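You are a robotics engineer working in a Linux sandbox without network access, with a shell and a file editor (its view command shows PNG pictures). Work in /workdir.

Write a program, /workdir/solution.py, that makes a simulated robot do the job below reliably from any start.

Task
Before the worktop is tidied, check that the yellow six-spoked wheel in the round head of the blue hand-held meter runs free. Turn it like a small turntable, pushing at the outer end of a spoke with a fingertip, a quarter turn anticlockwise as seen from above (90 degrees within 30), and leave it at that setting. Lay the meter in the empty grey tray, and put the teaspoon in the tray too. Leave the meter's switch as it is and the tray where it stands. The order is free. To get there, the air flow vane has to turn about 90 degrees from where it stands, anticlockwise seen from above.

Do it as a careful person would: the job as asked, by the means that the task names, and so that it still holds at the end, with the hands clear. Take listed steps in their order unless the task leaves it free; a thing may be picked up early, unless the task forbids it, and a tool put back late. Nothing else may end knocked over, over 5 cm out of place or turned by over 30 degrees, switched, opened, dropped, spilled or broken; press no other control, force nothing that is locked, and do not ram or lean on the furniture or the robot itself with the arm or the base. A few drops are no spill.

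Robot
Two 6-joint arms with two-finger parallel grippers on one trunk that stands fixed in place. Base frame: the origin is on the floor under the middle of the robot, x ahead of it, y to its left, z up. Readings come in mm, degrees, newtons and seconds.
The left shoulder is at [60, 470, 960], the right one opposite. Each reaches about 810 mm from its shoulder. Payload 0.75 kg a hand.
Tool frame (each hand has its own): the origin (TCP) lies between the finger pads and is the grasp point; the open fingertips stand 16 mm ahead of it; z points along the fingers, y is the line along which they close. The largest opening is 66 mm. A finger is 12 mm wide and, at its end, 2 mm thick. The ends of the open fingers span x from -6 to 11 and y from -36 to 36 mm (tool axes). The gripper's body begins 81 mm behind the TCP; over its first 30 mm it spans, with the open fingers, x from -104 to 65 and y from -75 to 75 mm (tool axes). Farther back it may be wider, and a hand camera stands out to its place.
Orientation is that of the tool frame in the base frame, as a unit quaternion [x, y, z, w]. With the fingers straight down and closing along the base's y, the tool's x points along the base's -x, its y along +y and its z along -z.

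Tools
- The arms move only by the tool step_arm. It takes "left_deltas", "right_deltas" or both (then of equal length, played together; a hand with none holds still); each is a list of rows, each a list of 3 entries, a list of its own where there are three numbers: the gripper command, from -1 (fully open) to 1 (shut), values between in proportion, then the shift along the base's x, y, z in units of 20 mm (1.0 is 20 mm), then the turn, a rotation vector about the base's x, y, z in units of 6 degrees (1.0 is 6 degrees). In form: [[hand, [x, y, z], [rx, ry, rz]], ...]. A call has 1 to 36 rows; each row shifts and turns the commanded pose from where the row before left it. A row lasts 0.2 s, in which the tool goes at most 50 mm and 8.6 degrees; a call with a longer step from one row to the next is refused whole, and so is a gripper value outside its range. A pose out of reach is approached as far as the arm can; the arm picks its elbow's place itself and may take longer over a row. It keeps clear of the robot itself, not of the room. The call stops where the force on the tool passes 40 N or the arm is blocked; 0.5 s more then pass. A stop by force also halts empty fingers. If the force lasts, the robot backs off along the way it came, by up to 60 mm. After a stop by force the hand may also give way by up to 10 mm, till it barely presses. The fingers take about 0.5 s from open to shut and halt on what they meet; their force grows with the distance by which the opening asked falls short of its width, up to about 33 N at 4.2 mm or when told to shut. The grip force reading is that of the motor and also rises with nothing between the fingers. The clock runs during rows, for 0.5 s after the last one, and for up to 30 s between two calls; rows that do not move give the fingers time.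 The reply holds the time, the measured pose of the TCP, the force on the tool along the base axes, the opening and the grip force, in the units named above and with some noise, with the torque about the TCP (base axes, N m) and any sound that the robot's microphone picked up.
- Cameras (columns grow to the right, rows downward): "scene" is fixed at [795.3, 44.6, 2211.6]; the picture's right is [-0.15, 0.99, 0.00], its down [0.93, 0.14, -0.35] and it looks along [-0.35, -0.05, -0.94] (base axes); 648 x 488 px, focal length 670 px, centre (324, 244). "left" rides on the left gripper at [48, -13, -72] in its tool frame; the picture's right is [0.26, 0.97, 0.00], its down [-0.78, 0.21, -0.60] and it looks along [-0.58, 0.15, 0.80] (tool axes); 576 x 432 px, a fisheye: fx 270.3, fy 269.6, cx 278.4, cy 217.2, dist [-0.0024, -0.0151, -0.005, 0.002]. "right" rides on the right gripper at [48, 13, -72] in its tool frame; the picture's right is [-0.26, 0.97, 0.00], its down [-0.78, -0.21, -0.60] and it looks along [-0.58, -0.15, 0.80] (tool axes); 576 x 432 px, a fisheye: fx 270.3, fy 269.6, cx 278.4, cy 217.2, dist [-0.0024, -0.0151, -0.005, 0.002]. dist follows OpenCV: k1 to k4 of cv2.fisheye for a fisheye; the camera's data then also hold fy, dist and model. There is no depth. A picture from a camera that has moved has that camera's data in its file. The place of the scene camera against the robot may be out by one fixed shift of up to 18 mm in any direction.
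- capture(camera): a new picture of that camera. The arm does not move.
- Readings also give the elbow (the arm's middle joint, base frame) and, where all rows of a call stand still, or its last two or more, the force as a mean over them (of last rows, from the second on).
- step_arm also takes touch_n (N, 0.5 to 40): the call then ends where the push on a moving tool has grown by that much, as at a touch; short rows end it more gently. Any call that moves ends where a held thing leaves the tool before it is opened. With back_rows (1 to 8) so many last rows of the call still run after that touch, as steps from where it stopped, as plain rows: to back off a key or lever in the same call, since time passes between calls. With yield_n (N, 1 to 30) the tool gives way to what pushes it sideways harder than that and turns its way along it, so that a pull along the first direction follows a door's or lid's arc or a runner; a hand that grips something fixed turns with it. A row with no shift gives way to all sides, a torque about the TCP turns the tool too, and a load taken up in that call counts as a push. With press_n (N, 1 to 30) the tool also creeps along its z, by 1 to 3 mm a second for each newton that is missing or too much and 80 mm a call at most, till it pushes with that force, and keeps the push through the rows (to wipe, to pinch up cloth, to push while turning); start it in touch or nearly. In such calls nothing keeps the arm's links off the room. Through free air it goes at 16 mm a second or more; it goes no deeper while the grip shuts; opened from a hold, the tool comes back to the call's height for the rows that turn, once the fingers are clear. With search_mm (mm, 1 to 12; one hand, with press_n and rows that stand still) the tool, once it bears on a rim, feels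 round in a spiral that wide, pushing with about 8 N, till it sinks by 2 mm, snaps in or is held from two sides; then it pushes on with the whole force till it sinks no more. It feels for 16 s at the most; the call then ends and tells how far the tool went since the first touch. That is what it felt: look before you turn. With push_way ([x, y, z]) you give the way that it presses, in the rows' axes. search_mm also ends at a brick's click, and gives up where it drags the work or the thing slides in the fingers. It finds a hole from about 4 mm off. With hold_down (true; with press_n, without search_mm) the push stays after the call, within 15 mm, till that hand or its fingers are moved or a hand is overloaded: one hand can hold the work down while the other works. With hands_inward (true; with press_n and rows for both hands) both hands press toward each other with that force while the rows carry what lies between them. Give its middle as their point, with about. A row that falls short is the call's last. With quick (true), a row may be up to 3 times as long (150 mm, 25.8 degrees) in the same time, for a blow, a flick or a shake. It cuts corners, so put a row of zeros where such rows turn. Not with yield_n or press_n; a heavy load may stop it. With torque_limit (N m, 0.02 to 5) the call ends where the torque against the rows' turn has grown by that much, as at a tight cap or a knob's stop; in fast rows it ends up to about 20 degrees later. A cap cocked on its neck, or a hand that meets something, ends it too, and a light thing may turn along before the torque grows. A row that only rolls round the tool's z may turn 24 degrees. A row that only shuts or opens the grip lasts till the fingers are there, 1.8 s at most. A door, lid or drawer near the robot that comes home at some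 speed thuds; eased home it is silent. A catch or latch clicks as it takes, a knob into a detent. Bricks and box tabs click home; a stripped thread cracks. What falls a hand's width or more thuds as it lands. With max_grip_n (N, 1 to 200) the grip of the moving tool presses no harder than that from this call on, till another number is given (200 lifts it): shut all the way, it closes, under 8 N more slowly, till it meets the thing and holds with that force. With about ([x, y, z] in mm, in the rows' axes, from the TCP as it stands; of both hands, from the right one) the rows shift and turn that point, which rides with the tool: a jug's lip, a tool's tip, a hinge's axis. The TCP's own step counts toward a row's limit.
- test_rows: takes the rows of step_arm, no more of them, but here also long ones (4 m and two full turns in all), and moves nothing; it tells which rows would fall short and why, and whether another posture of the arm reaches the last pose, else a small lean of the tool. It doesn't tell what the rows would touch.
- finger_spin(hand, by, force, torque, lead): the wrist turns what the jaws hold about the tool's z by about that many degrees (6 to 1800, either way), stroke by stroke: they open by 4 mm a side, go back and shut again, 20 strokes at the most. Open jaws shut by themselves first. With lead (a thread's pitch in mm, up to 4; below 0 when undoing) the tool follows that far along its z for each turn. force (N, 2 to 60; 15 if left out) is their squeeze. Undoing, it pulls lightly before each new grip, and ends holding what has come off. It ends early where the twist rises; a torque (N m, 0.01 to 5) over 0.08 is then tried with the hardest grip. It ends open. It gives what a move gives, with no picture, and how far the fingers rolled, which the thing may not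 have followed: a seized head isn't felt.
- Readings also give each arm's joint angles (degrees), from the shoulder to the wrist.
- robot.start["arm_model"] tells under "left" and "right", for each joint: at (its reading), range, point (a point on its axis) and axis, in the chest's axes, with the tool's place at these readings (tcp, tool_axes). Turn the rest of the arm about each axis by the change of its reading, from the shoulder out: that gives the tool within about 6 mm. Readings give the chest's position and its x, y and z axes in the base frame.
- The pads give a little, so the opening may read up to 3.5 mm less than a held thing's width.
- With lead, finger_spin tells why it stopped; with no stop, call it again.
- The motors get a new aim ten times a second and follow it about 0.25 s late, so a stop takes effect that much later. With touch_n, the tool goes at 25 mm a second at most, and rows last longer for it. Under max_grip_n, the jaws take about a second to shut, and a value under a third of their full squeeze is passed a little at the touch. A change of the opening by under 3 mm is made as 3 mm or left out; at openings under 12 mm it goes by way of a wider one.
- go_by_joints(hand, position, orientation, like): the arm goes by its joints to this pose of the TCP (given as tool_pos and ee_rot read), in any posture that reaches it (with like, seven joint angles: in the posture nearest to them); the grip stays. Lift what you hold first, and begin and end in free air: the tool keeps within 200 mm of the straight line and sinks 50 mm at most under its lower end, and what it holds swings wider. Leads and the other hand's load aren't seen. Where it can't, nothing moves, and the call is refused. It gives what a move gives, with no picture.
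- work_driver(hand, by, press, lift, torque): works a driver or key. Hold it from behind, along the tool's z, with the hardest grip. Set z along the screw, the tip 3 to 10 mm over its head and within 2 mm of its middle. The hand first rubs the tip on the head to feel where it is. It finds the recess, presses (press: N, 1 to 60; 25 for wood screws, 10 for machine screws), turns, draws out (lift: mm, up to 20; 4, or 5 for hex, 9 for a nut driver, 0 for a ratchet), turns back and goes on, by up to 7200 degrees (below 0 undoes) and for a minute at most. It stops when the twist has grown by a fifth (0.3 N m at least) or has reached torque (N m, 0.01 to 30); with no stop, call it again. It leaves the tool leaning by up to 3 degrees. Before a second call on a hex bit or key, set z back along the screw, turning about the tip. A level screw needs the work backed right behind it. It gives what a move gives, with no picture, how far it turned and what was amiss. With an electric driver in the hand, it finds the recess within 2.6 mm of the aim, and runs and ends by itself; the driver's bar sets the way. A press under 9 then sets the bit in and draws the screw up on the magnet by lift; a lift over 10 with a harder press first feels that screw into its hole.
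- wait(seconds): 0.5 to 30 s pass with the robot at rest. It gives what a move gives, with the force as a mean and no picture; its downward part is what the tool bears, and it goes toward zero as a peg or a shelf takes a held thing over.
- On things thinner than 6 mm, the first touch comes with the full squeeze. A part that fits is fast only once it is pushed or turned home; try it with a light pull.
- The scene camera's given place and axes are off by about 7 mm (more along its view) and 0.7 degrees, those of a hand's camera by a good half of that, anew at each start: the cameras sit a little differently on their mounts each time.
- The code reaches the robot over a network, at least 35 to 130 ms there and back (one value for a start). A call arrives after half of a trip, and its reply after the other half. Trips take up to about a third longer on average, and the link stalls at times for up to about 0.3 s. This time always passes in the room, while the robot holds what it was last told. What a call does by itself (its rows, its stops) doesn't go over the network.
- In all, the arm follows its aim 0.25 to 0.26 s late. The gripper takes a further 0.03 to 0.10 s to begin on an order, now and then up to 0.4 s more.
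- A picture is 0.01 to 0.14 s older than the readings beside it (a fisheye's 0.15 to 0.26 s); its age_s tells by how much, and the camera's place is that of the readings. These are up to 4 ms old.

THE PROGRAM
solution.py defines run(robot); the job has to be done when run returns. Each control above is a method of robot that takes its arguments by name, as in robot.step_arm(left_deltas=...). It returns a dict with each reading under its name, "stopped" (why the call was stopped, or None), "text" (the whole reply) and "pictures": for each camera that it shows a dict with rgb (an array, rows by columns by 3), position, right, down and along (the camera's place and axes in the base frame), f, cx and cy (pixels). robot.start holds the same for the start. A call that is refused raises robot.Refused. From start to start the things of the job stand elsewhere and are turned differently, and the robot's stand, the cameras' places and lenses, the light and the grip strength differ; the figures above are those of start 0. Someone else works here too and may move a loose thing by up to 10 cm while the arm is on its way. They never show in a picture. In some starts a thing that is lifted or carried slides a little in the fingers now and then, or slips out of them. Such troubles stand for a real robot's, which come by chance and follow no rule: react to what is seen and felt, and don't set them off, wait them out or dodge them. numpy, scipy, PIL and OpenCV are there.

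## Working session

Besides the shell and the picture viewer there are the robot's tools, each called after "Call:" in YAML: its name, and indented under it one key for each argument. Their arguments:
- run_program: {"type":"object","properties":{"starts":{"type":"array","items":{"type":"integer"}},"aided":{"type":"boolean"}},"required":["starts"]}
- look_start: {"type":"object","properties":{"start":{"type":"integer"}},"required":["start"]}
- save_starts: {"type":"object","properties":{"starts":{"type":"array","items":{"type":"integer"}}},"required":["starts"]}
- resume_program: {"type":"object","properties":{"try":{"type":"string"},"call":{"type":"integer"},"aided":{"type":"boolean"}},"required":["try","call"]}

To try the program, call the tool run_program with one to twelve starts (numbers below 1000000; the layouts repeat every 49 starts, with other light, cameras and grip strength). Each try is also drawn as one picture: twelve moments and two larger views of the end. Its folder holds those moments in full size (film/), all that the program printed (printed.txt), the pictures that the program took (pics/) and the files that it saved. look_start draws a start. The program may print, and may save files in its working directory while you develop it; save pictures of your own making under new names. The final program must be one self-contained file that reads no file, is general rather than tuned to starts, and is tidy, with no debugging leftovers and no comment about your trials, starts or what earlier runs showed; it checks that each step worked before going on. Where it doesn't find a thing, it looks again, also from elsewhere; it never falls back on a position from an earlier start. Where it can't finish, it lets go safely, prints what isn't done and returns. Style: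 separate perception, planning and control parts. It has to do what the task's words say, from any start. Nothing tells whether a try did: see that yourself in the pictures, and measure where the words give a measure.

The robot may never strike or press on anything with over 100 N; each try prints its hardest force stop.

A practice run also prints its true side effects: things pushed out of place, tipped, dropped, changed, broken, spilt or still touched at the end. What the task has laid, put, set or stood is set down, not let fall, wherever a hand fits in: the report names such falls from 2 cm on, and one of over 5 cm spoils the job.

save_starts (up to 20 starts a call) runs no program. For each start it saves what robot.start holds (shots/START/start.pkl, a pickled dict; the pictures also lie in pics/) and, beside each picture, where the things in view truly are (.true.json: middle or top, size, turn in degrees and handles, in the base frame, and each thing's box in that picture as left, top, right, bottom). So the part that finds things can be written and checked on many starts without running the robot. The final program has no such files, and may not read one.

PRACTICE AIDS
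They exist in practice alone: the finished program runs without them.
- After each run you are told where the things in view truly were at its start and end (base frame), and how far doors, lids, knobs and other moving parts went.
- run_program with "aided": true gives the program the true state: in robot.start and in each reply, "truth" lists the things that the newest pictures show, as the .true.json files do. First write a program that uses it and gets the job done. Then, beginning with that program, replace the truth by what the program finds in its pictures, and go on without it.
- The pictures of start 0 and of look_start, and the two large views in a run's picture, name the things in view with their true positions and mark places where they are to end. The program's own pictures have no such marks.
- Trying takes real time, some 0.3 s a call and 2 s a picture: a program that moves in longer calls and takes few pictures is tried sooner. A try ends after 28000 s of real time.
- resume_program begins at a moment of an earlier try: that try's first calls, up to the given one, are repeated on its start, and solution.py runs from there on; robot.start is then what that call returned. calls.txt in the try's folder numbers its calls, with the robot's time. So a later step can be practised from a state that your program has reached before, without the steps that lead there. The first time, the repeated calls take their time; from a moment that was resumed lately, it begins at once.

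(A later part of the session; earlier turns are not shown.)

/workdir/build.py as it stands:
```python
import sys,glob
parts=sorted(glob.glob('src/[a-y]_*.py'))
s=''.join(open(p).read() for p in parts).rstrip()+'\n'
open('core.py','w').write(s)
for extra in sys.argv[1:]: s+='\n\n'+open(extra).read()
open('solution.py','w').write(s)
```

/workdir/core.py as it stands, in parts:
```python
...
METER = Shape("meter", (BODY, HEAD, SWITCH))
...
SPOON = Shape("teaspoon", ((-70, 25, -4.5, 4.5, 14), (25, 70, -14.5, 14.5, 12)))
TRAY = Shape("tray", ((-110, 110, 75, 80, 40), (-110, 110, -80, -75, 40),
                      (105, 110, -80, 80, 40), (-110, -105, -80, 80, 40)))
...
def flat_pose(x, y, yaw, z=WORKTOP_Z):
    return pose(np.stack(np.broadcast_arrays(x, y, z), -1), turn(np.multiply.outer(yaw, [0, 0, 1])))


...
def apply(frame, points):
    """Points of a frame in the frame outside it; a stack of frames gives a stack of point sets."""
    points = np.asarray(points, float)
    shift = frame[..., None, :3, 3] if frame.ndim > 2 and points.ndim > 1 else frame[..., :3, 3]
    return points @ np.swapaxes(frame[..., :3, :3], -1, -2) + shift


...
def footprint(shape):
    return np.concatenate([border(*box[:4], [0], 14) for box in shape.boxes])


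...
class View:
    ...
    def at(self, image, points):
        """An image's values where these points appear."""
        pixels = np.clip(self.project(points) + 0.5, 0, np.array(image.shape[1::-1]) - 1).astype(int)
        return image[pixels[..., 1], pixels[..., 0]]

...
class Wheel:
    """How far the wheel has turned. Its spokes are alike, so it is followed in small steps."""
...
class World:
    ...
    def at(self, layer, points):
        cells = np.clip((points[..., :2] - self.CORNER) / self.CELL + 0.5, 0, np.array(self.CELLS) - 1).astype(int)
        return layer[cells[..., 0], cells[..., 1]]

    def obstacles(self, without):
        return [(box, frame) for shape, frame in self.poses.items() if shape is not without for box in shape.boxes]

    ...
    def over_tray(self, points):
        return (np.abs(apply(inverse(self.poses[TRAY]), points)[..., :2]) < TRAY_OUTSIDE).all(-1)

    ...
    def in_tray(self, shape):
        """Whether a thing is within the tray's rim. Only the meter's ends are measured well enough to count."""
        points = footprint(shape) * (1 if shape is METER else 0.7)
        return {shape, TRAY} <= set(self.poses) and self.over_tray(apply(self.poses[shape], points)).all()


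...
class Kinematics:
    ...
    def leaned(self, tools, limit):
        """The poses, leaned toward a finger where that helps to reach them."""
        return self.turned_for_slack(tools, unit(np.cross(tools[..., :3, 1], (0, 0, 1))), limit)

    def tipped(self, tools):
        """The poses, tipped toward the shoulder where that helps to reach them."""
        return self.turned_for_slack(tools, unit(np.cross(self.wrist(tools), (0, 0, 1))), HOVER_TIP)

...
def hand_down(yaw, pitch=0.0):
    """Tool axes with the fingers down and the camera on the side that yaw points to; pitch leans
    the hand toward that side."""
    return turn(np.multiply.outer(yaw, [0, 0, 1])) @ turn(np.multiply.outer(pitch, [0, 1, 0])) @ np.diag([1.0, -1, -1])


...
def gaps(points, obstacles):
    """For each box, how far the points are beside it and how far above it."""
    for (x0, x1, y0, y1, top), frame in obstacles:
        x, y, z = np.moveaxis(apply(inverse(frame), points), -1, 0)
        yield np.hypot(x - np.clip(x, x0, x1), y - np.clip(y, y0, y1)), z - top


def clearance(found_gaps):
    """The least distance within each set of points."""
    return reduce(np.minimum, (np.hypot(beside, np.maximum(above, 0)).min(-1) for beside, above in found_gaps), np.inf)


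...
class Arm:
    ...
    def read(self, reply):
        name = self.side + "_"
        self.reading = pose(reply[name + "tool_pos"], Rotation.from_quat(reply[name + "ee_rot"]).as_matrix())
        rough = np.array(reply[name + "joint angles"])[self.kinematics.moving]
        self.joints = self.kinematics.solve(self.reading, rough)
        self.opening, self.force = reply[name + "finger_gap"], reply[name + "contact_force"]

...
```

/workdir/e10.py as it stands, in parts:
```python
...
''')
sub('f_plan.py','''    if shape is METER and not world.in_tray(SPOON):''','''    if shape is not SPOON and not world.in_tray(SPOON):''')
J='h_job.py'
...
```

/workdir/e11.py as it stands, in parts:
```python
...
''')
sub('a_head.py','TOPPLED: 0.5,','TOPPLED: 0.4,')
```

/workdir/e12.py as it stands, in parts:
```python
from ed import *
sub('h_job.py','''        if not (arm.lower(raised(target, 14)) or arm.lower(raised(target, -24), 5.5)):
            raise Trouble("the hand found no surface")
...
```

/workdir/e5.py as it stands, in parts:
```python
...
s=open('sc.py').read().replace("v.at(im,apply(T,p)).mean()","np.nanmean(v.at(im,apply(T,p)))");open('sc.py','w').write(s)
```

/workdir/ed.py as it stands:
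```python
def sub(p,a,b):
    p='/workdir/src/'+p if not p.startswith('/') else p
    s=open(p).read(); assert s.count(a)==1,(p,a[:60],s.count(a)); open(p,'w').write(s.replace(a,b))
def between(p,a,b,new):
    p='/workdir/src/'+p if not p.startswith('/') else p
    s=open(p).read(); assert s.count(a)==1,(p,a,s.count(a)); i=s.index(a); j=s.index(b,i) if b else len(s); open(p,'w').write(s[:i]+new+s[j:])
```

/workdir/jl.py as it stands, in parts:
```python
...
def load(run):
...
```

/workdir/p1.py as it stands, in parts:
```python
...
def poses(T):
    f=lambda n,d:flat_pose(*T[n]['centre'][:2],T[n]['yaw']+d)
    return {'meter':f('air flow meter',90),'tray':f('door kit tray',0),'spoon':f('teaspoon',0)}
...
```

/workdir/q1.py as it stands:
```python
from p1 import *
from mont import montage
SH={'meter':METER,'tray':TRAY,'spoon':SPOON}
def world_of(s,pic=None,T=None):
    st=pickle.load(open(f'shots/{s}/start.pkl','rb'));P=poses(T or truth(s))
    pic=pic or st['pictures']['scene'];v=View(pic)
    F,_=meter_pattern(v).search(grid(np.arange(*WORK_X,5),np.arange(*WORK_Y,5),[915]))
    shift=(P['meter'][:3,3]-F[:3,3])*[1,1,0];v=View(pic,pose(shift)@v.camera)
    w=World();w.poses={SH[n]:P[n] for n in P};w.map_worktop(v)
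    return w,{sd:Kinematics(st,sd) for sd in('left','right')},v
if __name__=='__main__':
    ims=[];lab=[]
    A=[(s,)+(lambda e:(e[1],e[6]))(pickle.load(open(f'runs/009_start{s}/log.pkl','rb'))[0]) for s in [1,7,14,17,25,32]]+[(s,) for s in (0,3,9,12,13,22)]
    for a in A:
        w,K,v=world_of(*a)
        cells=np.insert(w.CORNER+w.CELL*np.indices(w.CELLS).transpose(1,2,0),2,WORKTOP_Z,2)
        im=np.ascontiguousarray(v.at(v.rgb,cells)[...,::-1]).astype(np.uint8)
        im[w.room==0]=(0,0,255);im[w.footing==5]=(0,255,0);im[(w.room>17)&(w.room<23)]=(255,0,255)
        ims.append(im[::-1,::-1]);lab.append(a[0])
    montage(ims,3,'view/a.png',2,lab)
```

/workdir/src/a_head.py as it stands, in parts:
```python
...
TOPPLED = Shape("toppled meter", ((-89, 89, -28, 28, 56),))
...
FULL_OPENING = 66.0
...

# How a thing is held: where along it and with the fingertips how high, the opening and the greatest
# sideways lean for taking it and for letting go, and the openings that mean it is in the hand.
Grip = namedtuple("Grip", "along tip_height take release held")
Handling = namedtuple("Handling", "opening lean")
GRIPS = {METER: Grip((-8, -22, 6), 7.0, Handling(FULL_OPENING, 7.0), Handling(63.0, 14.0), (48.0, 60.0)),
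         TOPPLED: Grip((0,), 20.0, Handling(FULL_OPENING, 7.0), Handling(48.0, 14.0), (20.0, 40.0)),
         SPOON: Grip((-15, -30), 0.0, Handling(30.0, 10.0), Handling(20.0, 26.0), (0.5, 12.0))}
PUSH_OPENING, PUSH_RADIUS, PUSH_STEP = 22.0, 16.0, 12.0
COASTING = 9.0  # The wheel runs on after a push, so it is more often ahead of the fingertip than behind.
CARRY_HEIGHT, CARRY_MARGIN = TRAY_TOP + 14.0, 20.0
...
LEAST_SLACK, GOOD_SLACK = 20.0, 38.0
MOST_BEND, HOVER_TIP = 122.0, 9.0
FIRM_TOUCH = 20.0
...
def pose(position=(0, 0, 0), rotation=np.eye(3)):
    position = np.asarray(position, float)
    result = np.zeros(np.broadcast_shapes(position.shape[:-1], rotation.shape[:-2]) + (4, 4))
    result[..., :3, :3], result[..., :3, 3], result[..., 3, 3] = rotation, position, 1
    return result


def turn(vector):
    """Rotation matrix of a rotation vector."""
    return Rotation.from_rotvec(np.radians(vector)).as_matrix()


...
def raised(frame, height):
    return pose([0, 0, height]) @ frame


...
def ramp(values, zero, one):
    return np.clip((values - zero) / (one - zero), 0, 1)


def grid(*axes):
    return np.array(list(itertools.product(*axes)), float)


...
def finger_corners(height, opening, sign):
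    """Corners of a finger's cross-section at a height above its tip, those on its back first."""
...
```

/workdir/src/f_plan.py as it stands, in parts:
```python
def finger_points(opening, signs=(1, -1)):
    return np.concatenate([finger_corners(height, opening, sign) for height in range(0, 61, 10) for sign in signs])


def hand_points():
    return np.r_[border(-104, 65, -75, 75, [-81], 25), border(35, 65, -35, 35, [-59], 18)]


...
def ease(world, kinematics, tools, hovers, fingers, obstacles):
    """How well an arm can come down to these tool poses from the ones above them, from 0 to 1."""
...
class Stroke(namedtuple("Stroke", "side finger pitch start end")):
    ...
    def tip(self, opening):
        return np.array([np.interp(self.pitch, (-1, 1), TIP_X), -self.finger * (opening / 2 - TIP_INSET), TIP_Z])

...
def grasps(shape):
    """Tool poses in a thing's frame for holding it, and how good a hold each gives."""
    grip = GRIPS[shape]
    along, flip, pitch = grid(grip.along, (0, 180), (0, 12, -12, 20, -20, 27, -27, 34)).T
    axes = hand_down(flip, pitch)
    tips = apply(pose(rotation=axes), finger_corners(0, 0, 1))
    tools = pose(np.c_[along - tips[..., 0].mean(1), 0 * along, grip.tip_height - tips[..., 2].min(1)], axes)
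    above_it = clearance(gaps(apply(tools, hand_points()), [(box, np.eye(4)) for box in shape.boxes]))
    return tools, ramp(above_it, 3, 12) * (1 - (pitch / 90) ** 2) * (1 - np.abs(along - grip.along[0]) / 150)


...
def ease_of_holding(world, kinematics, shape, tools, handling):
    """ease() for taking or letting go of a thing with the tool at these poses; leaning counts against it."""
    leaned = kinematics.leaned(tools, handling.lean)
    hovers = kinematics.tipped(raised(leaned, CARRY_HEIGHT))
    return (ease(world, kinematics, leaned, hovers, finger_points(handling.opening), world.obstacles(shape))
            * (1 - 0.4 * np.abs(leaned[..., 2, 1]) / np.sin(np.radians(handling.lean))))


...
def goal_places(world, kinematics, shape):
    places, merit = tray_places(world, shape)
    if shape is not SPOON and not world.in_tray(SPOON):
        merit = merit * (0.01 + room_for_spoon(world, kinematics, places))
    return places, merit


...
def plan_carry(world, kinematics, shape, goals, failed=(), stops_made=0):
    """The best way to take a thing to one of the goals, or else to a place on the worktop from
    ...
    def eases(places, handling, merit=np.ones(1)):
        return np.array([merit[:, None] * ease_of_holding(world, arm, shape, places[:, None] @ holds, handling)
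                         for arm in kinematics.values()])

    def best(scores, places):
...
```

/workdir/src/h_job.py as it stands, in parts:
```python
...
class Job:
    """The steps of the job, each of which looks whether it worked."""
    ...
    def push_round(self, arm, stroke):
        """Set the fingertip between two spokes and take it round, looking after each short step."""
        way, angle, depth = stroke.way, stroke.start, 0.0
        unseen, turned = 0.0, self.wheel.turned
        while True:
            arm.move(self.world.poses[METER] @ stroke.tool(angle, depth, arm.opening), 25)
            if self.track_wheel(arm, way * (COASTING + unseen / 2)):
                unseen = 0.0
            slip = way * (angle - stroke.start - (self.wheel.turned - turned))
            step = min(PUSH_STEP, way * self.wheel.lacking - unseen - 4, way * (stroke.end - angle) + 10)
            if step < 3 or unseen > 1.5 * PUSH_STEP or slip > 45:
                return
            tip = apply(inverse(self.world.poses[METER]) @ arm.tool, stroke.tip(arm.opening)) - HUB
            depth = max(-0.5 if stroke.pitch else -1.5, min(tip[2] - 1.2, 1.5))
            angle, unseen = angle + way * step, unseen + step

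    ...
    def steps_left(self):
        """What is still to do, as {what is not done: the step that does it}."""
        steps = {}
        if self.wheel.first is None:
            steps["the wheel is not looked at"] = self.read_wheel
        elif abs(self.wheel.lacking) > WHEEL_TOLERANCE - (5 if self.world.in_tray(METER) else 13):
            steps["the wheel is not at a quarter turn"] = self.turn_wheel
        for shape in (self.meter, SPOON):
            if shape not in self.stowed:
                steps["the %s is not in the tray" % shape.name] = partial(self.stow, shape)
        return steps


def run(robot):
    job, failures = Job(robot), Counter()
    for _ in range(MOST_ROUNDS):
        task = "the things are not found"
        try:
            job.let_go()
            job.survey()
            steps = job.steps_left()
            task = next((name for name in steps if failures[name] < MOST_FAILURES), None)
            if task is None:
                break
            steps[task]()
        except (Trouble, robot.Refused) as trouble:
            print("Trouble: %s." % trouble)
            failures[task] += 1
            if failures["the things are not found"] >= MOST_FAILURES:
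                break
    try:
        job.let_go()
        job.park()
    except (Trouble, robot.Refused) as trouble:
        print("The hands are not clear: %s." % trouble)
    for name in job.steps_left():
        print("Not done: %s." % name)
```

```bash
cd /workdir && cat > an6.py <<'EOF'
import glob,pickle,re,numpy as np
from core import *
rows=[]
for r in sorted(glob.glob('runs/0*_start*')):
    try: txt=open(r+'/trace.txt').read()
    except: continue
    for m in re.finditer(r'#(\d+)\s+MOVED (teaspoon|air flow meter|door kit tray) \[(.*)\]',txt):
        d=np.array(m[3].split(),float)
        if np.hypot(*d[:2])<25 or abs(d[2])>2: continue
        try: L=pickle.load(open(r+'/log.pkl','rb'))
        except: continue
        T=[e['truth'] for e in L if 'truth' in e and e['n']>=int(m[1])]
        if not T: continue
        t=T[0];tr=t['door kit tray'];s=t[m[2]]
        F=flat_pose(*tr['centre'][:2],tr['yaw']);S=flat_pose(*s['centre'][:2],s['yaw']+(90 if 'meter' in m[2] else 0))
        pts=apply(S,footprint(SPOON if m[2]=='teaspoon' else METER))
        g=clearance(gaps(pts,[(b,F) for b in TRAY.boxes]))
        print(r[5:],m[2],d,s['centre'],'gap to tray %.0f'%g)
EOF
python an6.py
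```

```text
018_start16 teaspoon [-60.   7.   0.] [370.0, -280.0, 922.0] gap to tray 114
018_start4 teaspoon [ 0. 75.  0.] [497.0, -116.0, 922.0] gap to tray 22
018_start5 teaspoon [-72.  45.   0.] [393.0, -200.0, 922.0] gap to tray 17
018_start9 teaspoon [-63.  39.   0.] [446.0, -202.0, 922.0] gap to tray 12
022_start1 teaspoon [-69.  13.   0.] [320.0, -115.0, 922.0] gap to tray 42
022_start17 teaspoon [ 48. -68.   0.] [367.0, -307.0, 922.0] gap to tray 175
024_start3 air flow meter [-43.  54.   0.] [319.0, -7.0, 949.0] gap to tray 0
024_start3 air flow meter [-40.  18.   0.] [140.0, 36.0, 868.0] gap to tray 0
024_start3 door kit tray [-33.  24.   0.] [198.0, 46.0, 900.0] gap to tray 16
025_start1 teaspoon [-45. -80.   0.] [344.0, -208.0, 922.0] gap to tray 127
025_start2 teaspoon [ 26. -71.   0.] [372.0, -372.0, 922.0] gap to tray 204
025_start5 teaspoon [-76.  31.   0.] [389.0, -214.0, 922.0] gap to tray 26
026_start18 teaspoon [ 39. -84.   0.] [356.0, -284.0, 922.0] gap to tray 131
```

```bash
cd /workdir && cat > e13.py <<'EOF'
from ed import *
sub('a_head.py','''# How a thing is held: where along it and with the fingertips how high, the opening and the greatest
# sideways lean for taking it and for letting go, and the openings that mean it is in the hand.
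Grip = namedtuple("Grip", "along tip_height take release held")
Handling = namedtuple("Handling", "opening lean")
GRIPS = {METER: Grip((-8, -22, 6), 7.0, Handling(FULL_OPENING, 7.0), Handling(63.0, 14.0), (48.0, 60.0)),
         TOPPLED: Grip((0,), 20.0, Handling(FULL_OPENING, 7.0), Handling(48.0, 14.0), (20.0, 40.0)),
         SPOON: Grip((-15, -30), 0.0, Handling(30.0, 10.0), Handling(20.0, 26.0), (0.5, 12.0))}
''','''# How a thing is held: where along it, with the fingertips how high and at which slants to keep off a
# wall; the opening and the greatest sideways lean for reach when taking it and when letting go; and
# the openings that mean it is in the hand.
Grip = namedtuple("Grip", "along tip_height slants take release held")
Handling = namedtuple("Handling", "opening lean")
GRIPS = {METER: Grip((-8, -22, 6), 7.0, [], Handling(FULL_OPENING, 7.0), Handling(63.0, 14.0), (48.0, 60.0)),
         TOPPLED: Grip((0,), 20.0, [], Handling(FULL_OPENING, 7.0), Handling(48.0, 14.0), (20.0, 40.0)),
         SPOON: Grip((-15, -30), 0.0, [18, -18], Handling(30.0, 10.0), Handling(20.0, 26.0), (0.5, 12.0))}
''')
sub('f_plan.py','''    along, flip, pitch = grid(grip.along, (0, 180), (0, 12, -12, 20, -20, 27, -27, 34)).T
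    axes = hand_down(flip, pitch)
    tips = apply(pose(rotation=axes), finger_corners(0, 0, 1))
    tools = pose(np.c_[along - tips[..., 0].mean(1), 0 * along, grip.tip_height - tips[..., 2].min(1)], axes)
    above_it = clearance(gaps(apply(tools, hand_points()), [(box, np.eye(4)) for box in shape.boxes]))
    return tools, ramp(above_it, 3, 12) * (1 - (pitch / 90) ** 2) * (1 - np.abs(along - grip.along[0]) / 150)
''','''    along, flip, pitch, slant = np.array([*grid(grip.along, (0, 180), (0, 12, -12, 20, -20, 27, -27, 34), [0]),
                                          *grid(grip.along, (0, 180), (0, 20, -20), grip.slants)]).T
    axes = turn(np.outer(slant, (1, 0, 0))) @ hand_down(flip, pitch)
    tips = apply(pose(rotation=axes), finger_corners(0, 0, 1))
    tools = pose(np.c_[np.outer(along, (1, 0)) - tips[..., :2].mean(1), grip.tip_height - tips[..., 2].min(1)], axes)
    above_it = clearance(gaps(apply(tools, hand_points()), [(box, np.eye(4)) for box in shape.boxes]))
    return tools, (ramp(above_it, 3, 12) * (1 - (pitch / 90) ** 2) * (1 - np.abs(slant) / 25)
                   * (1 - np.abs(along - grip.along[0]) / 150))
''')
sub('f_plan.py','''            * (1 - 0.4 * np.abs(leaned[..., 2, 1]) / np.sin(np.radians(handling.lean))))''',
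'''            * (1 - 0.4 * ramp(np.abs(leaned[..., 2, 1]), 0, np.sin(np.radians(handling.lean)))))''')
sub('h_job.py','min(tip[2] - 1.2, 1.5))','min(tip[2] - 1.2, 0.5))')
sub('h_job.py','(5 if self.world.in_tray(METER) else 13)','(4 if self.world.in_tray(METER) else 8)')
sub('h_job.py','''def run(robot):
    job, failures = Job(robot), Counter()
''','''def run(robot):
    job, failures = Job(robot), Counter()
    troubles = Trouble, robot.Refused, LookupError, ValueError
''')
sub('h_job.py','''        except (Trouble, robot.Refused) as trouble:
            print("Trouble''','''        except troubles as trouble:
            print("Trouble''')
sub('h_job.py','''    except (Trouble, robot.Refused) as trouble:
        print("The hands''','''    except troubles as trouble:
        print("The hands''')
EOF
python e13.py; python build.py; cat t3.py | head -60; ls shots | head -60 | tr '\n' ' '
```

```text
from lp import *
import glob
from multiprocessing import Pool
np.set_printoptions(precision=1,suppress=True,linewidth=200)
def tp(t,d): return flat_pose(*t['centre'][:2],t['yaw']+d)
def run(r):
    L=entries(r[5:]);o=[]
    for i,e in enumerate(L):
        if e['shape']!='tray' or e['spread'][0]!=6:continue
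        v=view_of(e);g=e['guess'];T=e['truth'];tray,met=tp(T['door kit tray'],0),tp(T['air flow meter'],90)
        if abs(wrap(yaw_of(tray)-yaw_of(g)))>90:tray=tray@flat_pose(0,0,180,0)
        rel=inverse(tray)@met
        ms=[m for m in L[:i] if m['n']==e['n'] and m['shape']=='meter']
        if ms:
            M=ms[-1]['pose'];kind='M'
        else:
            kind='s';s=measure(METER,v,g@pose([0,0,3])@rel,(12,4,4));M=None if s is None else s.pose
        if M is None:continue
        f=TrayFit(v,g);P=f.pose
        if f.found[::2].max()<5:P=P@pose([apply(inverse(P),g[:3,3])[0],0,0])
        z=T['air flow meter']['centre'][2]-929
        def err(F):
            x=inverse(F)@M;c=apply(x,[0,0,14]);return np.r_[c[:2]-rel[:2,3],c[2]-14-z,wrap(yaw_of(x)-yaw_of(rel))]
        o.append((r[9:],e['n'],kind,f.found,round(f.share,2),err(g),err(P),round(float(tilt_of(P)),1)))
    return o
R=sum(Pool().map(run,sorted(glob.glob('runs/018_*')+glob.glob('runs/022_*'))),[])
for x in R:print(*x)
0 1 10 100 101 102 103 104 105 106 107 108 109 11 110 111 112 113 114 115 116 117 118 119 12 13 14 15 16 17 18 19 2 20 21 22 23 24 25 26 27 28 29 3 30 31 32 33 34 35 36 37 4 49 5 50 51 52 53 54 
```

```bash
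cd /workdir && ls -t p[0-9].py q[0-9].py t[0-9].py w[0-9].py v[0-9].py | head -8; cat q2.py; nproc; free -g | head -2
```

```text
t4.py
t3.py
t2.py
w6.py
w5.py
w4.py
w3.py
w2.py
from q1 import *
def joints_of(k,tool):
    q=k.rest.copy();st=k.forward(q)[0];mx=[]
    for t in k.path(st,tool,40): q=k.solve(k.within_reach(t),q)
    return q
def desc(k,tool):
    q=joints_of(k,tool);bad=((q<k.limits[:,0]+3)|(q>k.limits[:,1]-3)).any()
    return 's%d l%d%s'%(k.slack(tool),np.degrees(np.arcsin(tool[2,1])),' LIMIT%s'%q if bad else '')
def one(s):
    w,K,v=world_of(s);o=str(s);t0=time.time()
    try:
        st=plan_stroke(w,K,30,90);M=w.poses[METER]
        o+=' | %s p%d %d..%d'%(st.side[0],st.pitch*st.finger,st.start,st.end)
    except Trouble as e:o+=' '+str(e)
    for sh in (METER,SPOON):
        for hop in range(3):
            try:c=plan_carry(w,K,sh,goal_places(w,K,sh))
            except Trouble as e:o+='\n    '+str(e);break
            k=K[c.side];a=w.poses[sh];w.poses[sh]=c.place;rel=inverse(w.poses[TRAY])@c.place
            path=carry_path(w,k,sh,c.hold,raised(a,54),raised(c.place,51))
            o+=' || %s %s %.2f x%d f%d p%d %s -> %s %s z%d'%(sh.name[0],c.side[0],c.score,c.hold[0,3],yaw_of(c.hold),np.degrees(np.arcsin(-c.hold[2,0])),desc(k,k.leaned(a@c.hold,GRIPS[sh].take.lean)),desc(k,k.leaned(c.place@c.hold,GRIPS[sh].release.lean)),
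               ('tray %d %d yaw %d'%(rel[0,3],rel[1,3],yaw_of(rel))) if w.in_tray(sh) else 'RELAY %s'%c.place[:2,3],(path@inverse(c.hold))[:,2,3].max()-915)
            if w.in_tray(sh):break
    return o+' %.1fs'%(time.time()-t0)
if __name__=='__main__':
    for r in Pool().map(one,range(38)):print(r)
2
               total        used        free      shared  buff/cache   available
Mem:               3           0           3           0           0           3
```

```bash
cd /workdir && cat > e14.py <<'EOF'
from ed import *
sub('f_plan.py','''    hovers = kinematics.tipped(raised(leaned, CARRY_HEIGHT))
    return (ease(world, kinematics, leaned, hovers, finger_points(handling.opening), world.obstacles(shape))
            * (1 - 0.4 * ramp(np.abs(leaned[..., 2, 1]), 0, np.sin(np.radians(handling.lean)))))''',
'''    hovers = kinematics.tipped(raised(leaned, CARRY_HEIGHT))
    lean = np.degrees(np.arcsin(np.abs(leaned[..., 2, 1])))
    return (ease(world, kinematics, leaned, hovers, finger_points(handling.opening), world.obstacles(shape))
            * (1 - 0.4 * ramp(lean, 0, handling.lean)) * (lean < MOST_LEAN))''')
sub('a_head.py','MOST_BEND, HOVER_TIP = 122.0, 9.0','MOST_BEND, MOST_LEAN, HOVER_TIP = 122.0, 28.0, 9.0')
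EOF
python e14.py; python build.py; cat q1.py | head -30; cat > q3.py <<'EOF'
from q2 import *
import resource
def one(s):
    w,K,v=world_of(s);o=str(s);t0=time.time()
    for sh in (METER,SPOON):
        for hop in range(3):
            try:c=plan_carry(w,K,sh,goal_places(w,K,sh),(),hop)
            except Trouble as e:o+=' '+str(e);break
            w.poses[sh]=c.place
            o+=' | %s %s %.2f sl%d %s'%(sh.name[0],c.side[0],c.score,np.degrees(np.arcsin(c.hold[2,1])),'' if w.in_tray(sh) else 'RELAY')
            if w.in_tray(sh):break
    t1=time.time()-t0
    T=w.poses[TRAY];o+='  near:'
    sides=[(0,1),(0,-1),(1,0),(-1,0)]
    for sx,sy in sides:
        n=T[:3,:3]@[sx,sy,0]
        if n[1]>-0.5:continue
        for yaw in (0,180):
            for gap in (22,):
                w.poses[SPOON]=T@flat_pose(sx*(110+gap),sy*(80+gap),yaw+90*abs(sx),0)
                try:c=plan_carry(w,K,SPOON,goal_places(w,K,SPOON));o+=' %s%.2f sl%d%s'%(c.side[0],c.score,np.degrees(np.arcsin(c.hold[2,1])),'' if w.over_tray(c.place[:3,3]) else 'R')
                except Trouble as e:o+=' FAIL'
    return o+' %.1fs %dMB'%(t1,resource.getrusage(0).ru_maxrss/1000)
if __name__=='__main__':
    for r in map(one,range(38)):print(r,flush=True)
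EOF
python q3.py
```

```text
from p1 import *
from mont import montage
SH={'meter':METER,'tray':TRAY,'spoon':SPOON}
def world_of(s,pic=None,T=None):
    st=pickle.load(open(f'shots/{s}/start.pkl','rb'));P=poses(T or truth(s))
    pic=pic or st['pictures']['scene'];v=View(pic)
    F,_=meter_pattern(v).search(grid(np.arange(*WORK_X,5),np.arange(*WORK_Y,5),[915]))
    shift=(P['meter'][:3,3]-F[:3,3])*[1,1,0];v=View(pic,pose(shift)@v.camera)
    w=World();w.poses={SH[n]:P[n] for n in P};w.map_worktop(v)
    return w,{sd:Kinematics(st,sd) for sd in('left','right')},v
if __name__=='__main__':
    ims=[];lab=[]
    A=[(s,)+(lambda e:(e[1],e[6]))(pickle.load(open(f'runs/009_start{s}/log.pkl','rb'))[0]) for s in [1,7,14,17,25,32]]+[(s,) for s in (0,3,9,12,13,22)]
    for a in A:
        w,K,v=world_of(*a)
        cells=np.insert(w.CORNER+w.CELL*np.indices(w.CELLS).transpose(1,2,0),2,WORKTOP_Z,2)
        im=np.ascontiguousarray(v.at(v.rgb,cells)[...,::-1]).astype(np.uint8)
        im[w.room==0]=(0,0,255);im[w.footing==5]=(0,255,0);im[(w.room>17)&(w.room<23)]=(255,0,255)
        ims.append(im[::-1,::-1]);lab.append(a[0])
    montage(ims,3,'view/a.png',2,lab)
0 | m l 0.11 sl0 RELAY | m r 0.23 sl0  | t r 0.98 sl0   near: r0.05 sl18 r0.08 sl18 8.4s 789MB
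1 | m l 0.67 sl0  | t r 0.83 sl0   near: r0.05 sl18 r0.07 sl18 5.2s 789MB
2 | m l 0.76 sl0  | t r 0.95 sl0   near: r0.07 sl18 r0.07 sl18 5.1s 789MB
3 | m l 0.70 sl0  | t r 0.93 sl0   near: r0.03 sl18R r0.01 sl18R r0.05 sl18 r0.04 sl-18 5.2s 789MB
4 | m l 0.77 sl0  | t r 0.90 sl0   near: r0.04 sl18 r0.08 sl-18 5.8s 789MB
5 | m l 0.74 sl0  | t r 0.98 sl0   near: r0.08 sl18 r0.05 sl18 5.3s 789MB
6 | m l 0.11 sl0  | t r 0.98 sl0   near: r0.07 sl18 r0.06 sl18 5.2s 789MB
7 | m l 0.13 sl0 RELAY | m r 0.27 sl0  | t r 0.98 sl0   near: r0.08 sl18 r0.09 sl18 8.3s 789MB
8 | m l 0.18 sl0  | t r 0.79 sl0   near: r0.05 sl18 r0.05 sl18 3.9s 789MB
9 | m l 0.58 sl0  | t r 0.85 sl0   near: r0.04 sl-18 r0.05 sl18 5.4s 789MB
10 | m l 0.74 sl0  | t r 0.93 sl0   near: r0.11 sl18 r0.11 sl18 r0.01 sl18 FAIL 6.9s 789MB
11 | m l 0.36 sl0  | t r 0.90 sl0   near: r0.08 sl18 r0.07 sl-18 6.5s 789MB
12 | m l 0.04 sl0 RELAY | m l 0.08 sl0  | t r 0.59 sl0   near: r0.06 sl-18 r0.03 sl18 12.3s 789MB
13 | m l 0.21 sl0  | t r 0.90 sl0   near: r0.05 sl-18 r0.02 sl18 6.1s 789MB
14 | m l 0.68 sl0  | t r 0.98 sl0   near: r0.03 sl18 r0.03 sl18 6.9s 789MB
15 | m l 0.76 sl0  | t r 0.98 sl0   near: r0.02 sl-18 r0.03 sl18 6.8s 789MB
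16 | m l 0.85 sl0  | t r 0.98 sl0   near: r0.08 sl18 r0.07 sl18 7.2s 789MB
17 | m l 0.89 sl0  | t r 0.99 sl0   near: r0.09 sl-18 r0.09 sl-18 8.1s 789MB
18 | m l 0.79 sl0  | t r 0.93 sl0   near: r0.09 sl18 r0.10 sl-18 6.8s 789MB
19 | m l 0.49 sl0  | t r 0.98 sl0   near: r0.06 sl18 r0.07 sl-18 6.7s 789MB
20 | m l 0.82 sl0  | t r 0.97 sl0   near: r0.03 sl18R r0.05 sl18 6.9s 789MB
21 | m l 0.68 sl0  | t r 0.98 sl0   near: r0.04 sl18 r0.02 sl18 7.0s 789MB
22 | m l 0.22 sl0 RELAY | m r 0.46 sl0  | t r 0.93 sl0   near: r0.07 sl18 r0.08 sl18 9.9s 789MB
23 | m l 0.29 sl0 RELAY | m r 0.69 sl0  | t r 0.98 sl0   near: r0.02 sl-18 r0.03 sl-18 10.6s 789MB
24 | m l 0.80 sl0  | t r 1.00 sl0   near: r0.10 sl-18 r0.09 sl-18 7.4s 789MB
25 | m l 0.11 sl0  | t r 0.11 sl0 RELAY | t l 0.38 sl0   near: r0.01 sl18R r0.01 sl18R 8.9s 789MB
26 | m l 0.72 sl0  | t r 0.91 sl0   near: r0.06 sl18 r0.07 sl18 6.2s 789MB
27 | m l 0.29 sl0  | t r 0.97 sl0   near: r0.08 sl18 r0.09 sl18 6.2s 789MB
28 | m l 0.82 sl0  | t r 0.97 sl0   near: r0.05 sl-18 r0.03 sl-18R 6.6s 789MB
29 | m l 0.10 sl0 RELAY | m r 0.20 sl0  | t r 0.98 sl0   near: r0.07 sl18 r0.09 sl18 10.5s 805MB
30 | m l 0.33 sl0 RELAY | m r 0.65 sl0  | t r 0.98 sl0   near: r0.07 sl18 r0.06 sl18 13.6s 805MB
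31 | m l 0.52 sl0  | t r 0.98 sl0   near: r0.04 sl18 r0.04 sl-18 6.8s 805MB
32 | m l 0.72 sl0  | t r 0.72 sl0   near: r0.02 sl18R r0.02 sl-18R 6.5s 837MB
33 | m l 0.67 sl0  | t r 0.89 sl0   near: r0.07 sl18 r0.03 sl18R 6.5s 837MB
Still running in the background as job /tmp/bash_jobs.1000/b33da490ca9e (pid 8443).
```

```bash
cd /workdir && kill -- -$(cat /tmp/bash_jobs.1000/b33da490ca9e/pid) 2>/dev/null; cat > e15.py <<'EOF'
from ed import *
sub('f_plan.py','''        return np.array([merit[:, None] * ease_of_holding(world, arm, shape, places[:, None] @ holds, handling)
                         for arm in kinematics.values()])
''','''        batches = np.array_split(places[:, None] @ holds, 1 + len(places) // 200)
        return merit[:, None] * np.array([np.concatenate([ease_of_holding(world, arm, shape, tools, handling)
                                                          for tools in batches]) for arm in kinematics.values()])
''')
EOF
python e15.py; cat > inject2.py <<'EOF'
# development only: skip the wheel; lay the spoon by the tray's wall first
_gp=goal_places;_laid=[]
def goal_places(world,kin,shape):
    if shape is not SPOON or _laid:return _gp(world,kin,shape)
    _laid.append(1);T=world.poses[TRAY]
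    P=[T@flat_pose(sx*136,sy*106,yaw+90*abs(sx),0) for sx,sy in [(0,1),(0,-1),(1,0),(-1,0)] for yaw in (0,180) if (T[:3,:3]@[sx,sy,0])[1]<-0.5]
    P=np.array(P);P=P[world.at(world.footing,apply(P,footprint(SPOON))).min(1)>0]
    return P,np.ones(len(P))
_note=Wheel.note
def _n2(s,*a):
    f=s.first is None;_note(s,*a)
    if f:s.first-=90;s.turned=90.
Wheel.note=_n2
EOF
python build.py trace.py inject2.py
```

```text
(no output)
```

Call:
run_program:
  starts: [34,35,36,37,14]
  aided: true

```text
start 34: the program ran to its end; ended at 286 s after 172 calls; force stops 0; side effects: none; picture: runs/027_start34/film.png
truly, at the start (base frame, mm): air flow vane middle [438.0, 136.0, 925.0], turned to -0.0 degrees (shut 0.0, open 360.0); air flow meter middle [450.0, 196.0, 929.0], turned 169.0 degrees; door kit tray top [348.0, -150.0, 918.0], turned 177.0 degrees; teaspoon middle [406.0, -420.0, 922.0], turned 166.0 degrees; door kit tray middle [348.0, -150.0, 935.0], turned 177.0 degrees; cabinet leg middle [580.0, 580.0, 955.0], turned -90.0 degrees; screw carton middle [600.0, 700.0, 942.0], turned -82.0 degrees; first panel cam middle [585.0, -270.0, 933.0], turned to 0.0 degrees (shut 0.0, open 180.0); battery pack middle [608.0, 421.0, 951.0], turned -85.0 degrees; second panel cam middle [585.0, -390.0, 933.0], turned to 0.0 degrees (shut 0.0, open 180.0); drawer side panel middle [620.0, -330.0, 924.0], turned -90.0 degrees; first standing dowel middle [660.0, -210.0, 946.0], slid to 0.0 (shut 0.0, open 11.0); fixing rail middle [600.0, 60.0, 938.0], turned -90.0 degrees; driver battery release key middle [611.0, 364.0, 951.0], turned to -0.0 degrees (shut 0.0, open 14.0)
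truly, at the end (base frame, mm): air flow vane middle [413.0, -135.0, 929.0], turned to -0.0 degrees (shut 0.0, open 360.0); air flow meter middle [352.0, -132.0, 933.0], turned -93.0 degrees; door kit tray top [348.0, -150.0, 918.0], turned 177.0 degrees; teaspoon middle [352.0, -200.0, 926.0], turned -19.0 degrees; moisture meter switch middle [597.0, -625.0, 956.0], turned to -0.0 degrees (shut 0.0, open 50.0); second panel cam middle [585.0, -390.0, 933.0], turned to 0.0 degrees (shut 0.0, open 180.0); battery pack middle [608.0, 421.0, 951.0], turned -85.0 degrees; moisture meter middle [638.0, -631.0, 929.0], turned -98.0 degrees
truly, parts that move: air flow vane turns from 0 (shut) to 360 (open) degrees: -0 at the start, -0 to -0 on the way, -0 at the end; first panel cam turns from 0 (shut) to 180 (open) degrees: 0 at the start, 0 to 0 on the way, 0 at the end; second panel cam turns from 0 (shut) to 180 (open) degrees: 0 at the start, 0 to 0 on the way, 0 at the end; first standing dowel slides from 0 (shut) to 11 (open) mm: 0 at the start, 0 to 0 on the way, 0 at the end; driver battery release key turns from 0 (shut) to 14 (open) degrees: -0 at the start, -0 to -0 on the way, -0 at the end; air flow meter switch turns from 0 (shut) to 50 (open) degrees: -0 at the start, -0 to -0 on the way, -0 at the end; moisture meter switch turns from 0 (shut) to 50 (open) degrees: -0 at the start, -0 to -0 on the way, -0 at the end; first wood screw slides from 0 (shut) to 20 (open) mm: -0 at the start, -0 to -0 on the way, -0 at the end
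Trouble: stopped in row 6 (right hand): the held thing left the tool; the commanded pose is now the measured one.
t 286 calls 172 wheel 90.0

start 35: the program ran to its end; ended at 175 s after 113 calls; force stops 0; side effects: none; picture: runs/027_start35/film.png
truly, at the start (base frame, mm): air flow vane middle [350.0, 192.0, 925.0], turned to -0.0 degrees (shut 0.0, open 360.0); air flow meter middle [344.0, 131.0, 929.0], turned -6.0 degrees; door kit tray top [404.0, -87.0, 918.0], turned -88.0 degrees; teaspoon middle [444.0, -287.0, 922.0], turned 134.0 degrees; air flow meter switch middle [338.0, 71.0, 956.0], turned to -0.0 degrees (shut 0.0, open 50.0); door kit tray middle [404.0, -87.0, 935.0], turned -88.0 degrees; first panel cam middle [585.0, -270.0, 933.0], turned to 0.0 degrees (shut 0.0, open 180.0); first wood screw middle [600.0, 160.0, 973.0], slid to -0.0 (shut 0.0, open 20.0); second wood screw middle [600.0, 60.0, 973.0], slid to -0.0 (shut 0.0, open 20.0); oak knob middle [555.0, 260.0, 929.0], turned -90.0 degrees; fixing rail middle [600.0, 60.0, 938.0], turned -90.0 degrees; first standing dowel middle [660.0, -210.0, 946.0], slid to 0.0 (shut 0.0, open 11.0); second panel cam middle [585.0, -390.0, 933.0], turned to 0.0 degrees (shut 0.0, open 180.0); drawer side panel middle [620.0, -330.0, 924.0], turned -90.0 degrees
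truly, at the end (base frame, mm): air flow vane middle [384.0, -29.0, 929.0], turned to -0.0 degrees (shut 0.0, open 360.0); air flow meter middle [387.0, -90.0, 933.0], turned 3.0 degrees; door kit tray top [404.0, -87.0, 918.0], turned -88.0 degrees; teaspoon middle [441.0, -95.0, 926.0], turned 92.0 degrees; moisture meter switch middle [597.0, -625.0, 956.0], turned to -0.0 degrees (shut 0.0, open 50.0); battery pack middle [608.0, 421.0, 951.0], turned -85.0 degrees; moisture meter middle [638.0, -631.0, 929.0], turned -98.0 degrees
truly, parts that move: air flow vane turns from 0 (shut) to 360 (open) degrees: -0 at the start, -0 to -0 on the way, -0 at the end; air flow meter switch turns from 0 (shut) to 50 (open) degrees: -0 at the start, -0 to -0 on the way, -0 at the end; first panel cam turns from 0 (shut) to 180 (open) degrees: 0 at the start, 0 to 0 on the way, 0 at the end; first wood screw slides from 0 (shut) to 20 (open) mm: -0 at the start, -0 to -0 on the way, -0 at the end; second wood screw slides from 0 (shut) to 20 (open) mm: -0 at the start, -0 to -0 on the way, -0 at the end; first standing dowel slides from 0 (shut) to 11 (open) mm: 0 at the start, 0 to 0 on the way, 0 at the end; second panel cam turns from 0 (shut) to 180 (open) degrees: 0 at the start, 0 to 0 on the way, 0 at the end; driver battery release key turns from 0 (shut) to 14 (open) degrees: -0 at the start, -0 to -0 on the way, -0 at the end
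Trouble: the teaspoon was lost from sight.
t 175 calls 113 wheel 90.5

start 36: the program ran to its end; ended at 222 s after 146 calls; force stops 0; side effects: none; picture: runs/027_start36/film.png
truly, at the start (base frame, mm): air flow vane middle [316.0, 394.0, 925.0], turned to -0.0 degrees (shut 0.0, open 360.0); air flow meter middle [308.0, 334.0, 929.0], turned -7.0 degrees; door kit tray top [354.0, -32.0, 918.0], turned 162.0 degrees; teaspoon middle [451.0, -304.0, 922.0], turned -57.0 degrees; air flow meter switch middle [301.0, 274.0, 956.0], turned to -0.0 degrees (shut 0.0, open 50.0); oak knob middle [555.0, 310.0, 929.0], turned -90.0 degrees; first wood screw middle [600.0, 210.0, 973.0], slid to -0.0 (shut 0.0, open 20.0); driver battery release key middle [611.0, 414.0, 951.0], turned to -0.0 degrees (shut 0.0, open 14.0); battery pack middle [608.0, 471.0, 951.0], turned -85.0 degrees; moisture meter switch middle [597.0, -575.0, 956.0], turned to -0.0 degrees (shut 0.0, open 50.0); fixing rail middle [600.0, 110.0, 938.0], turned -90.0 degrees; second panel cam middle [585.0, -340.0, 933.0], turned to 0.0 degrees (shut 0.0, open 180.0); door kit tray middle [354.0, -32.0, 935.0], turned 162.0 degrees; moisture meter middle [638.0, -581.0, 929.0], turned -98.0 degrees; second standing dowel middle [660.0, -400.0, 946.0], slid to 0.0 (shut 0.0, open 11.0); third wood screw middle [600.0, 10.0, 953.0], slid to 20.5 (shut 0.0, open 20.0)
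truly, at the end (base frame, mm): air flow vane middle [423.0, -32.0, 929.0], turned to 0.0 degrees (shut 0.0, open 360.0); air flow meter middle [364.0, -13.0, 933.0], turned -108.0 degrees; door kit tray top [354.0, -32.0, 918.0], turned 162.0 degrees; teaspoon middle [361.0, -80.0, 926.0], turned 3.0 degrees; cabinet leg middle [580.0, 630.0, 955.0], turned -90.0 degrees; moisture meter switch middle [597.0, -575.0, 956.0], turned to -0.0 degrees (shut 0.0, open 50.0); battery pack middle [608.0, 471.0, 951.0], turned -85.0 degrees; moisture meter middle [638.0, -581.0, 929.0], turned -98.0 degrees; driver battery release key middle [611.0, 414.0, 951.0], turned to -0.0 degrees (shut 0.0, open 14.0); screw carton middle [600.0, 750.0, 942.0], turned -82.0 degrees
truly, parts that move: air flow vane turns from 0 (shut) to 360 (open) degrees: -0 at the start, -0 to -0 on the way, 0 at the end; air flow meter switch turns from 0 (shut) to 50 (open) degrees: -0 at the start, -0 to -0 on the way, -0 at the end; first wood screw slides from 0 (shut) to 20 (open) mm: -0 at the start, -0 to -0 on the way, -0 at the end; driver battery release key turns from 0 (shut) to 14 (open) degrees: -0 at the start, -0 to -0 on the way, -0 at the end; moisture meter switch turns from 0 (shut) to 50 (open) degrees: -0 at the start, -0 to -0 on the way, -0 at the end; second panel cam turns from 0 (shut) to 180 (open) degrees: 0 at the start, 0 to 0 on the way, 0 at the end; second standing dowel slides from 0 (shut) to 11 (open) mm: 0 at the start, 0 to 0 on the way, 0 at the end; third wood screw slides from 0 (shut) to 20 (open) mm: 20.5 at the start, 20.5 to 20.5 on the way, 20.5 at the end
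t 222 calls 146 wheel 89.9

start 37: the program ran to its end; ended at 200 s after 129 calls; force stops 0; side effects: none; picture: runs/027_start37/film.png
truly, at the start (base frame, mm): air flow vane middle [473.0, 242.0, 925.0], turned to -0.0 degrees (shut 0.0, open 360.0); air flow meter middle [503.0, 295.0, 929.0], turned 151.0 degrees; door kit tray top [453.0, 7.0, 918.0], turned 125.0 degrees; teaspoon middle [498.0, -297.0, 922.0], turned -110.0 degrees; door kit tray middle [453.0, 7.0, 935.0], turned 125.0 degrees; air flow meter switch middle [532.0, 348.0, 956.0], turned to -0.0 degrees (shut 0.0, open 50.0); first wood screw middle [650.0, 210.0, 973.0], slid to -0.0 (shut 0.0, open 20.0); oak knob middle [605.0, 310.0, 929.0], turned -90.0 degrees; second wood screw middle [650.0, 110.0, 973.0], slid to -0.0 (shut 0.0, open 20.0); fixing rail middle [650.0, 110.0, 938.0], turned -90.0 degrees; third wood screw middle [650.0, 10.0, 953.0], slid to 20.5 (shut 0.0, open 20.0); first panel cam middle [635.0, -220.0, 933.0], turned to 0.0 degrees (shut 0.0, open 180.0)
truly, at the end (base frame, mm): air flow vane middle [511.0, -28.0, 929.0], turned to 0.0 degrees (shut 0.0, open 360.0); air flow meter middle [475.0, 21.0, 933.0], turned -144.0 degrees; door kit tray top [451.0, 5.0, 918.0], turned 125.0 degrees; teaspoon middle [440.0, -5.0, 927.0], turned 119.0 degrees; moisture meter switch middle [647.0, -576.0, 956.0], turned to -0.0 degrees (shut 0.0, open 50.0)
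truly, parts that move: air flow vane turns from 0 (shut) to 360 (open) degrees: -0 at the start, -0 to -0 on the way, 0 at the end; air flow meter switch turns from 0 (shut) to 50 (open) degrees: -0 at the start, -0 to -0 on the way, -0 at the end; first wood screw slides from 0 (shut) to 20 (open) mm: -0 at the start, -0 to -0 on the way, -0 at the end; second wood screw slides from 0 (shut) to 20 (open) mm: -0 at the start, -0 to -0 on the way, -0 at the end; third wood screw slides from 0 (shut) to 20 (open) mm: 20.5 at the start, 20.5 to 20.5 on the way, 20.5 at the end; first panel cam turns from 0 (shut) to 180 (open) degrees: 0 at the start, 0 to 0 on the way, 0 at the end; moisture meter switch turns from 0 (shut) to 50 (open) degrees: -0 at the start, -0 to -0 on the way, -0 at the end; driver battery release key turns from 0 (shut) to 14 (open) degrees: -0 at the start, -0 to -0 on the way, -0 at the end
Trouble: stopped in row 7 (right hand): the held thing left the tool; the commanded pose is now the measured one.
t 200 calls 129 wheel 90.2

start 14: the program ran to its end; ended at 230 s after 153 calls; force stops 0; side effects: none; picture: runs/027_start14/film.png
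truly, at the start (base frame, mm): air flow vane middle [401.0, 329.0, 925.0], turned to -0.0 degrees (shut 0.0, open 360.0); air flow meter middle [456.0, 302.0, 929.0], turned 64.0 degrees; door kit tray top [394.0, -30.0, 918.0], turned 7.0 degrees; teaspoon middle [505.0, -259.0, 922.0], turned -129.0 degrees; door kit tray middle [394.0, -30.0, 935.0], turned 7.0 degrees; air flow meter switch middle [510.0, 276.0, 956.0], turned to -0.0 degrees (shut 0.0, open 50.0); second wood screw middle [650.0, 160.0, 973.0], slid to -0.0 (shut 0.0, open 20.0); first wood screw middle [650.0, 260.0, 973.0], slid to -0.0 (shut 0.0, open 20.0); fixing rail middle [650.0, 160.0, 938.0], turned -90.0 degrees; oak knob middle [605.0, 360.0, 929.0], turned -90.0 degrees; first panel cam middle [635.0, -170.0, 933.0], turned to 0.0 degrees (shut 0.0, open 180.0)
truly, at the end (base frame, mm): air flow vane middle [460.0, -1.0, 929.0], turned to -0.0 degrees (shut 0.0, open 360.0); air flow meter middle [399.0, -10.0, 933.0], turned -82.0 degrees; door kit tray top [393.0, -25.0, 918.0], turned 8.0 degrees; teaspoon middle [407.0, -71.0, 926.0], turned 6.0 degrees; moisture meter switch middle [647.0, -526.0, 956.0], turned to -0.0 degrees (shut 0.0, open 50.0); cabinet leg middle [630.0, 680.0, 955.0], turned -90.0 degrees
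truly, parts that move: air flow vane turns from 0 (shut) to 360 (open) degrees: -0 at the start, -0 to -0 on the way, -0 at the end; air flow meter switch turns from 0 (shut) to 50 (open) degrees: -0 at the start, -0 to -0 on the way, -0 at the end; second wood screw slides from 0 (shut) to 20 (open) mm: -0 at the start, -0 to -0 on the way, -0 at the end; first wood screw slides from 0 (shut) to 20 (open) mm: -0 at the start, -0 to -0 on the way, -0 at the end; first panel cam turns from 0 (shut) to 180 (open) degrees: 0 at the start, 0 to 0 on the way, 0 at the end; moisture meter switch turns from 0 (shut) to 50 (open) degrees: -0 at the start, -0 to -0 on the way, -0 at the end; driver battery release key turns from 0 (shut) to 14 (open) degrees: -0 at the start, -0 to -0 on the way, -0 at the end; cordless driver trigger slides from 0 (shut) to 7 (open) mm: -0 at the start, -0 to -0 on the way, -0 at the end
t 230 calls 153 wheel 89.2
```

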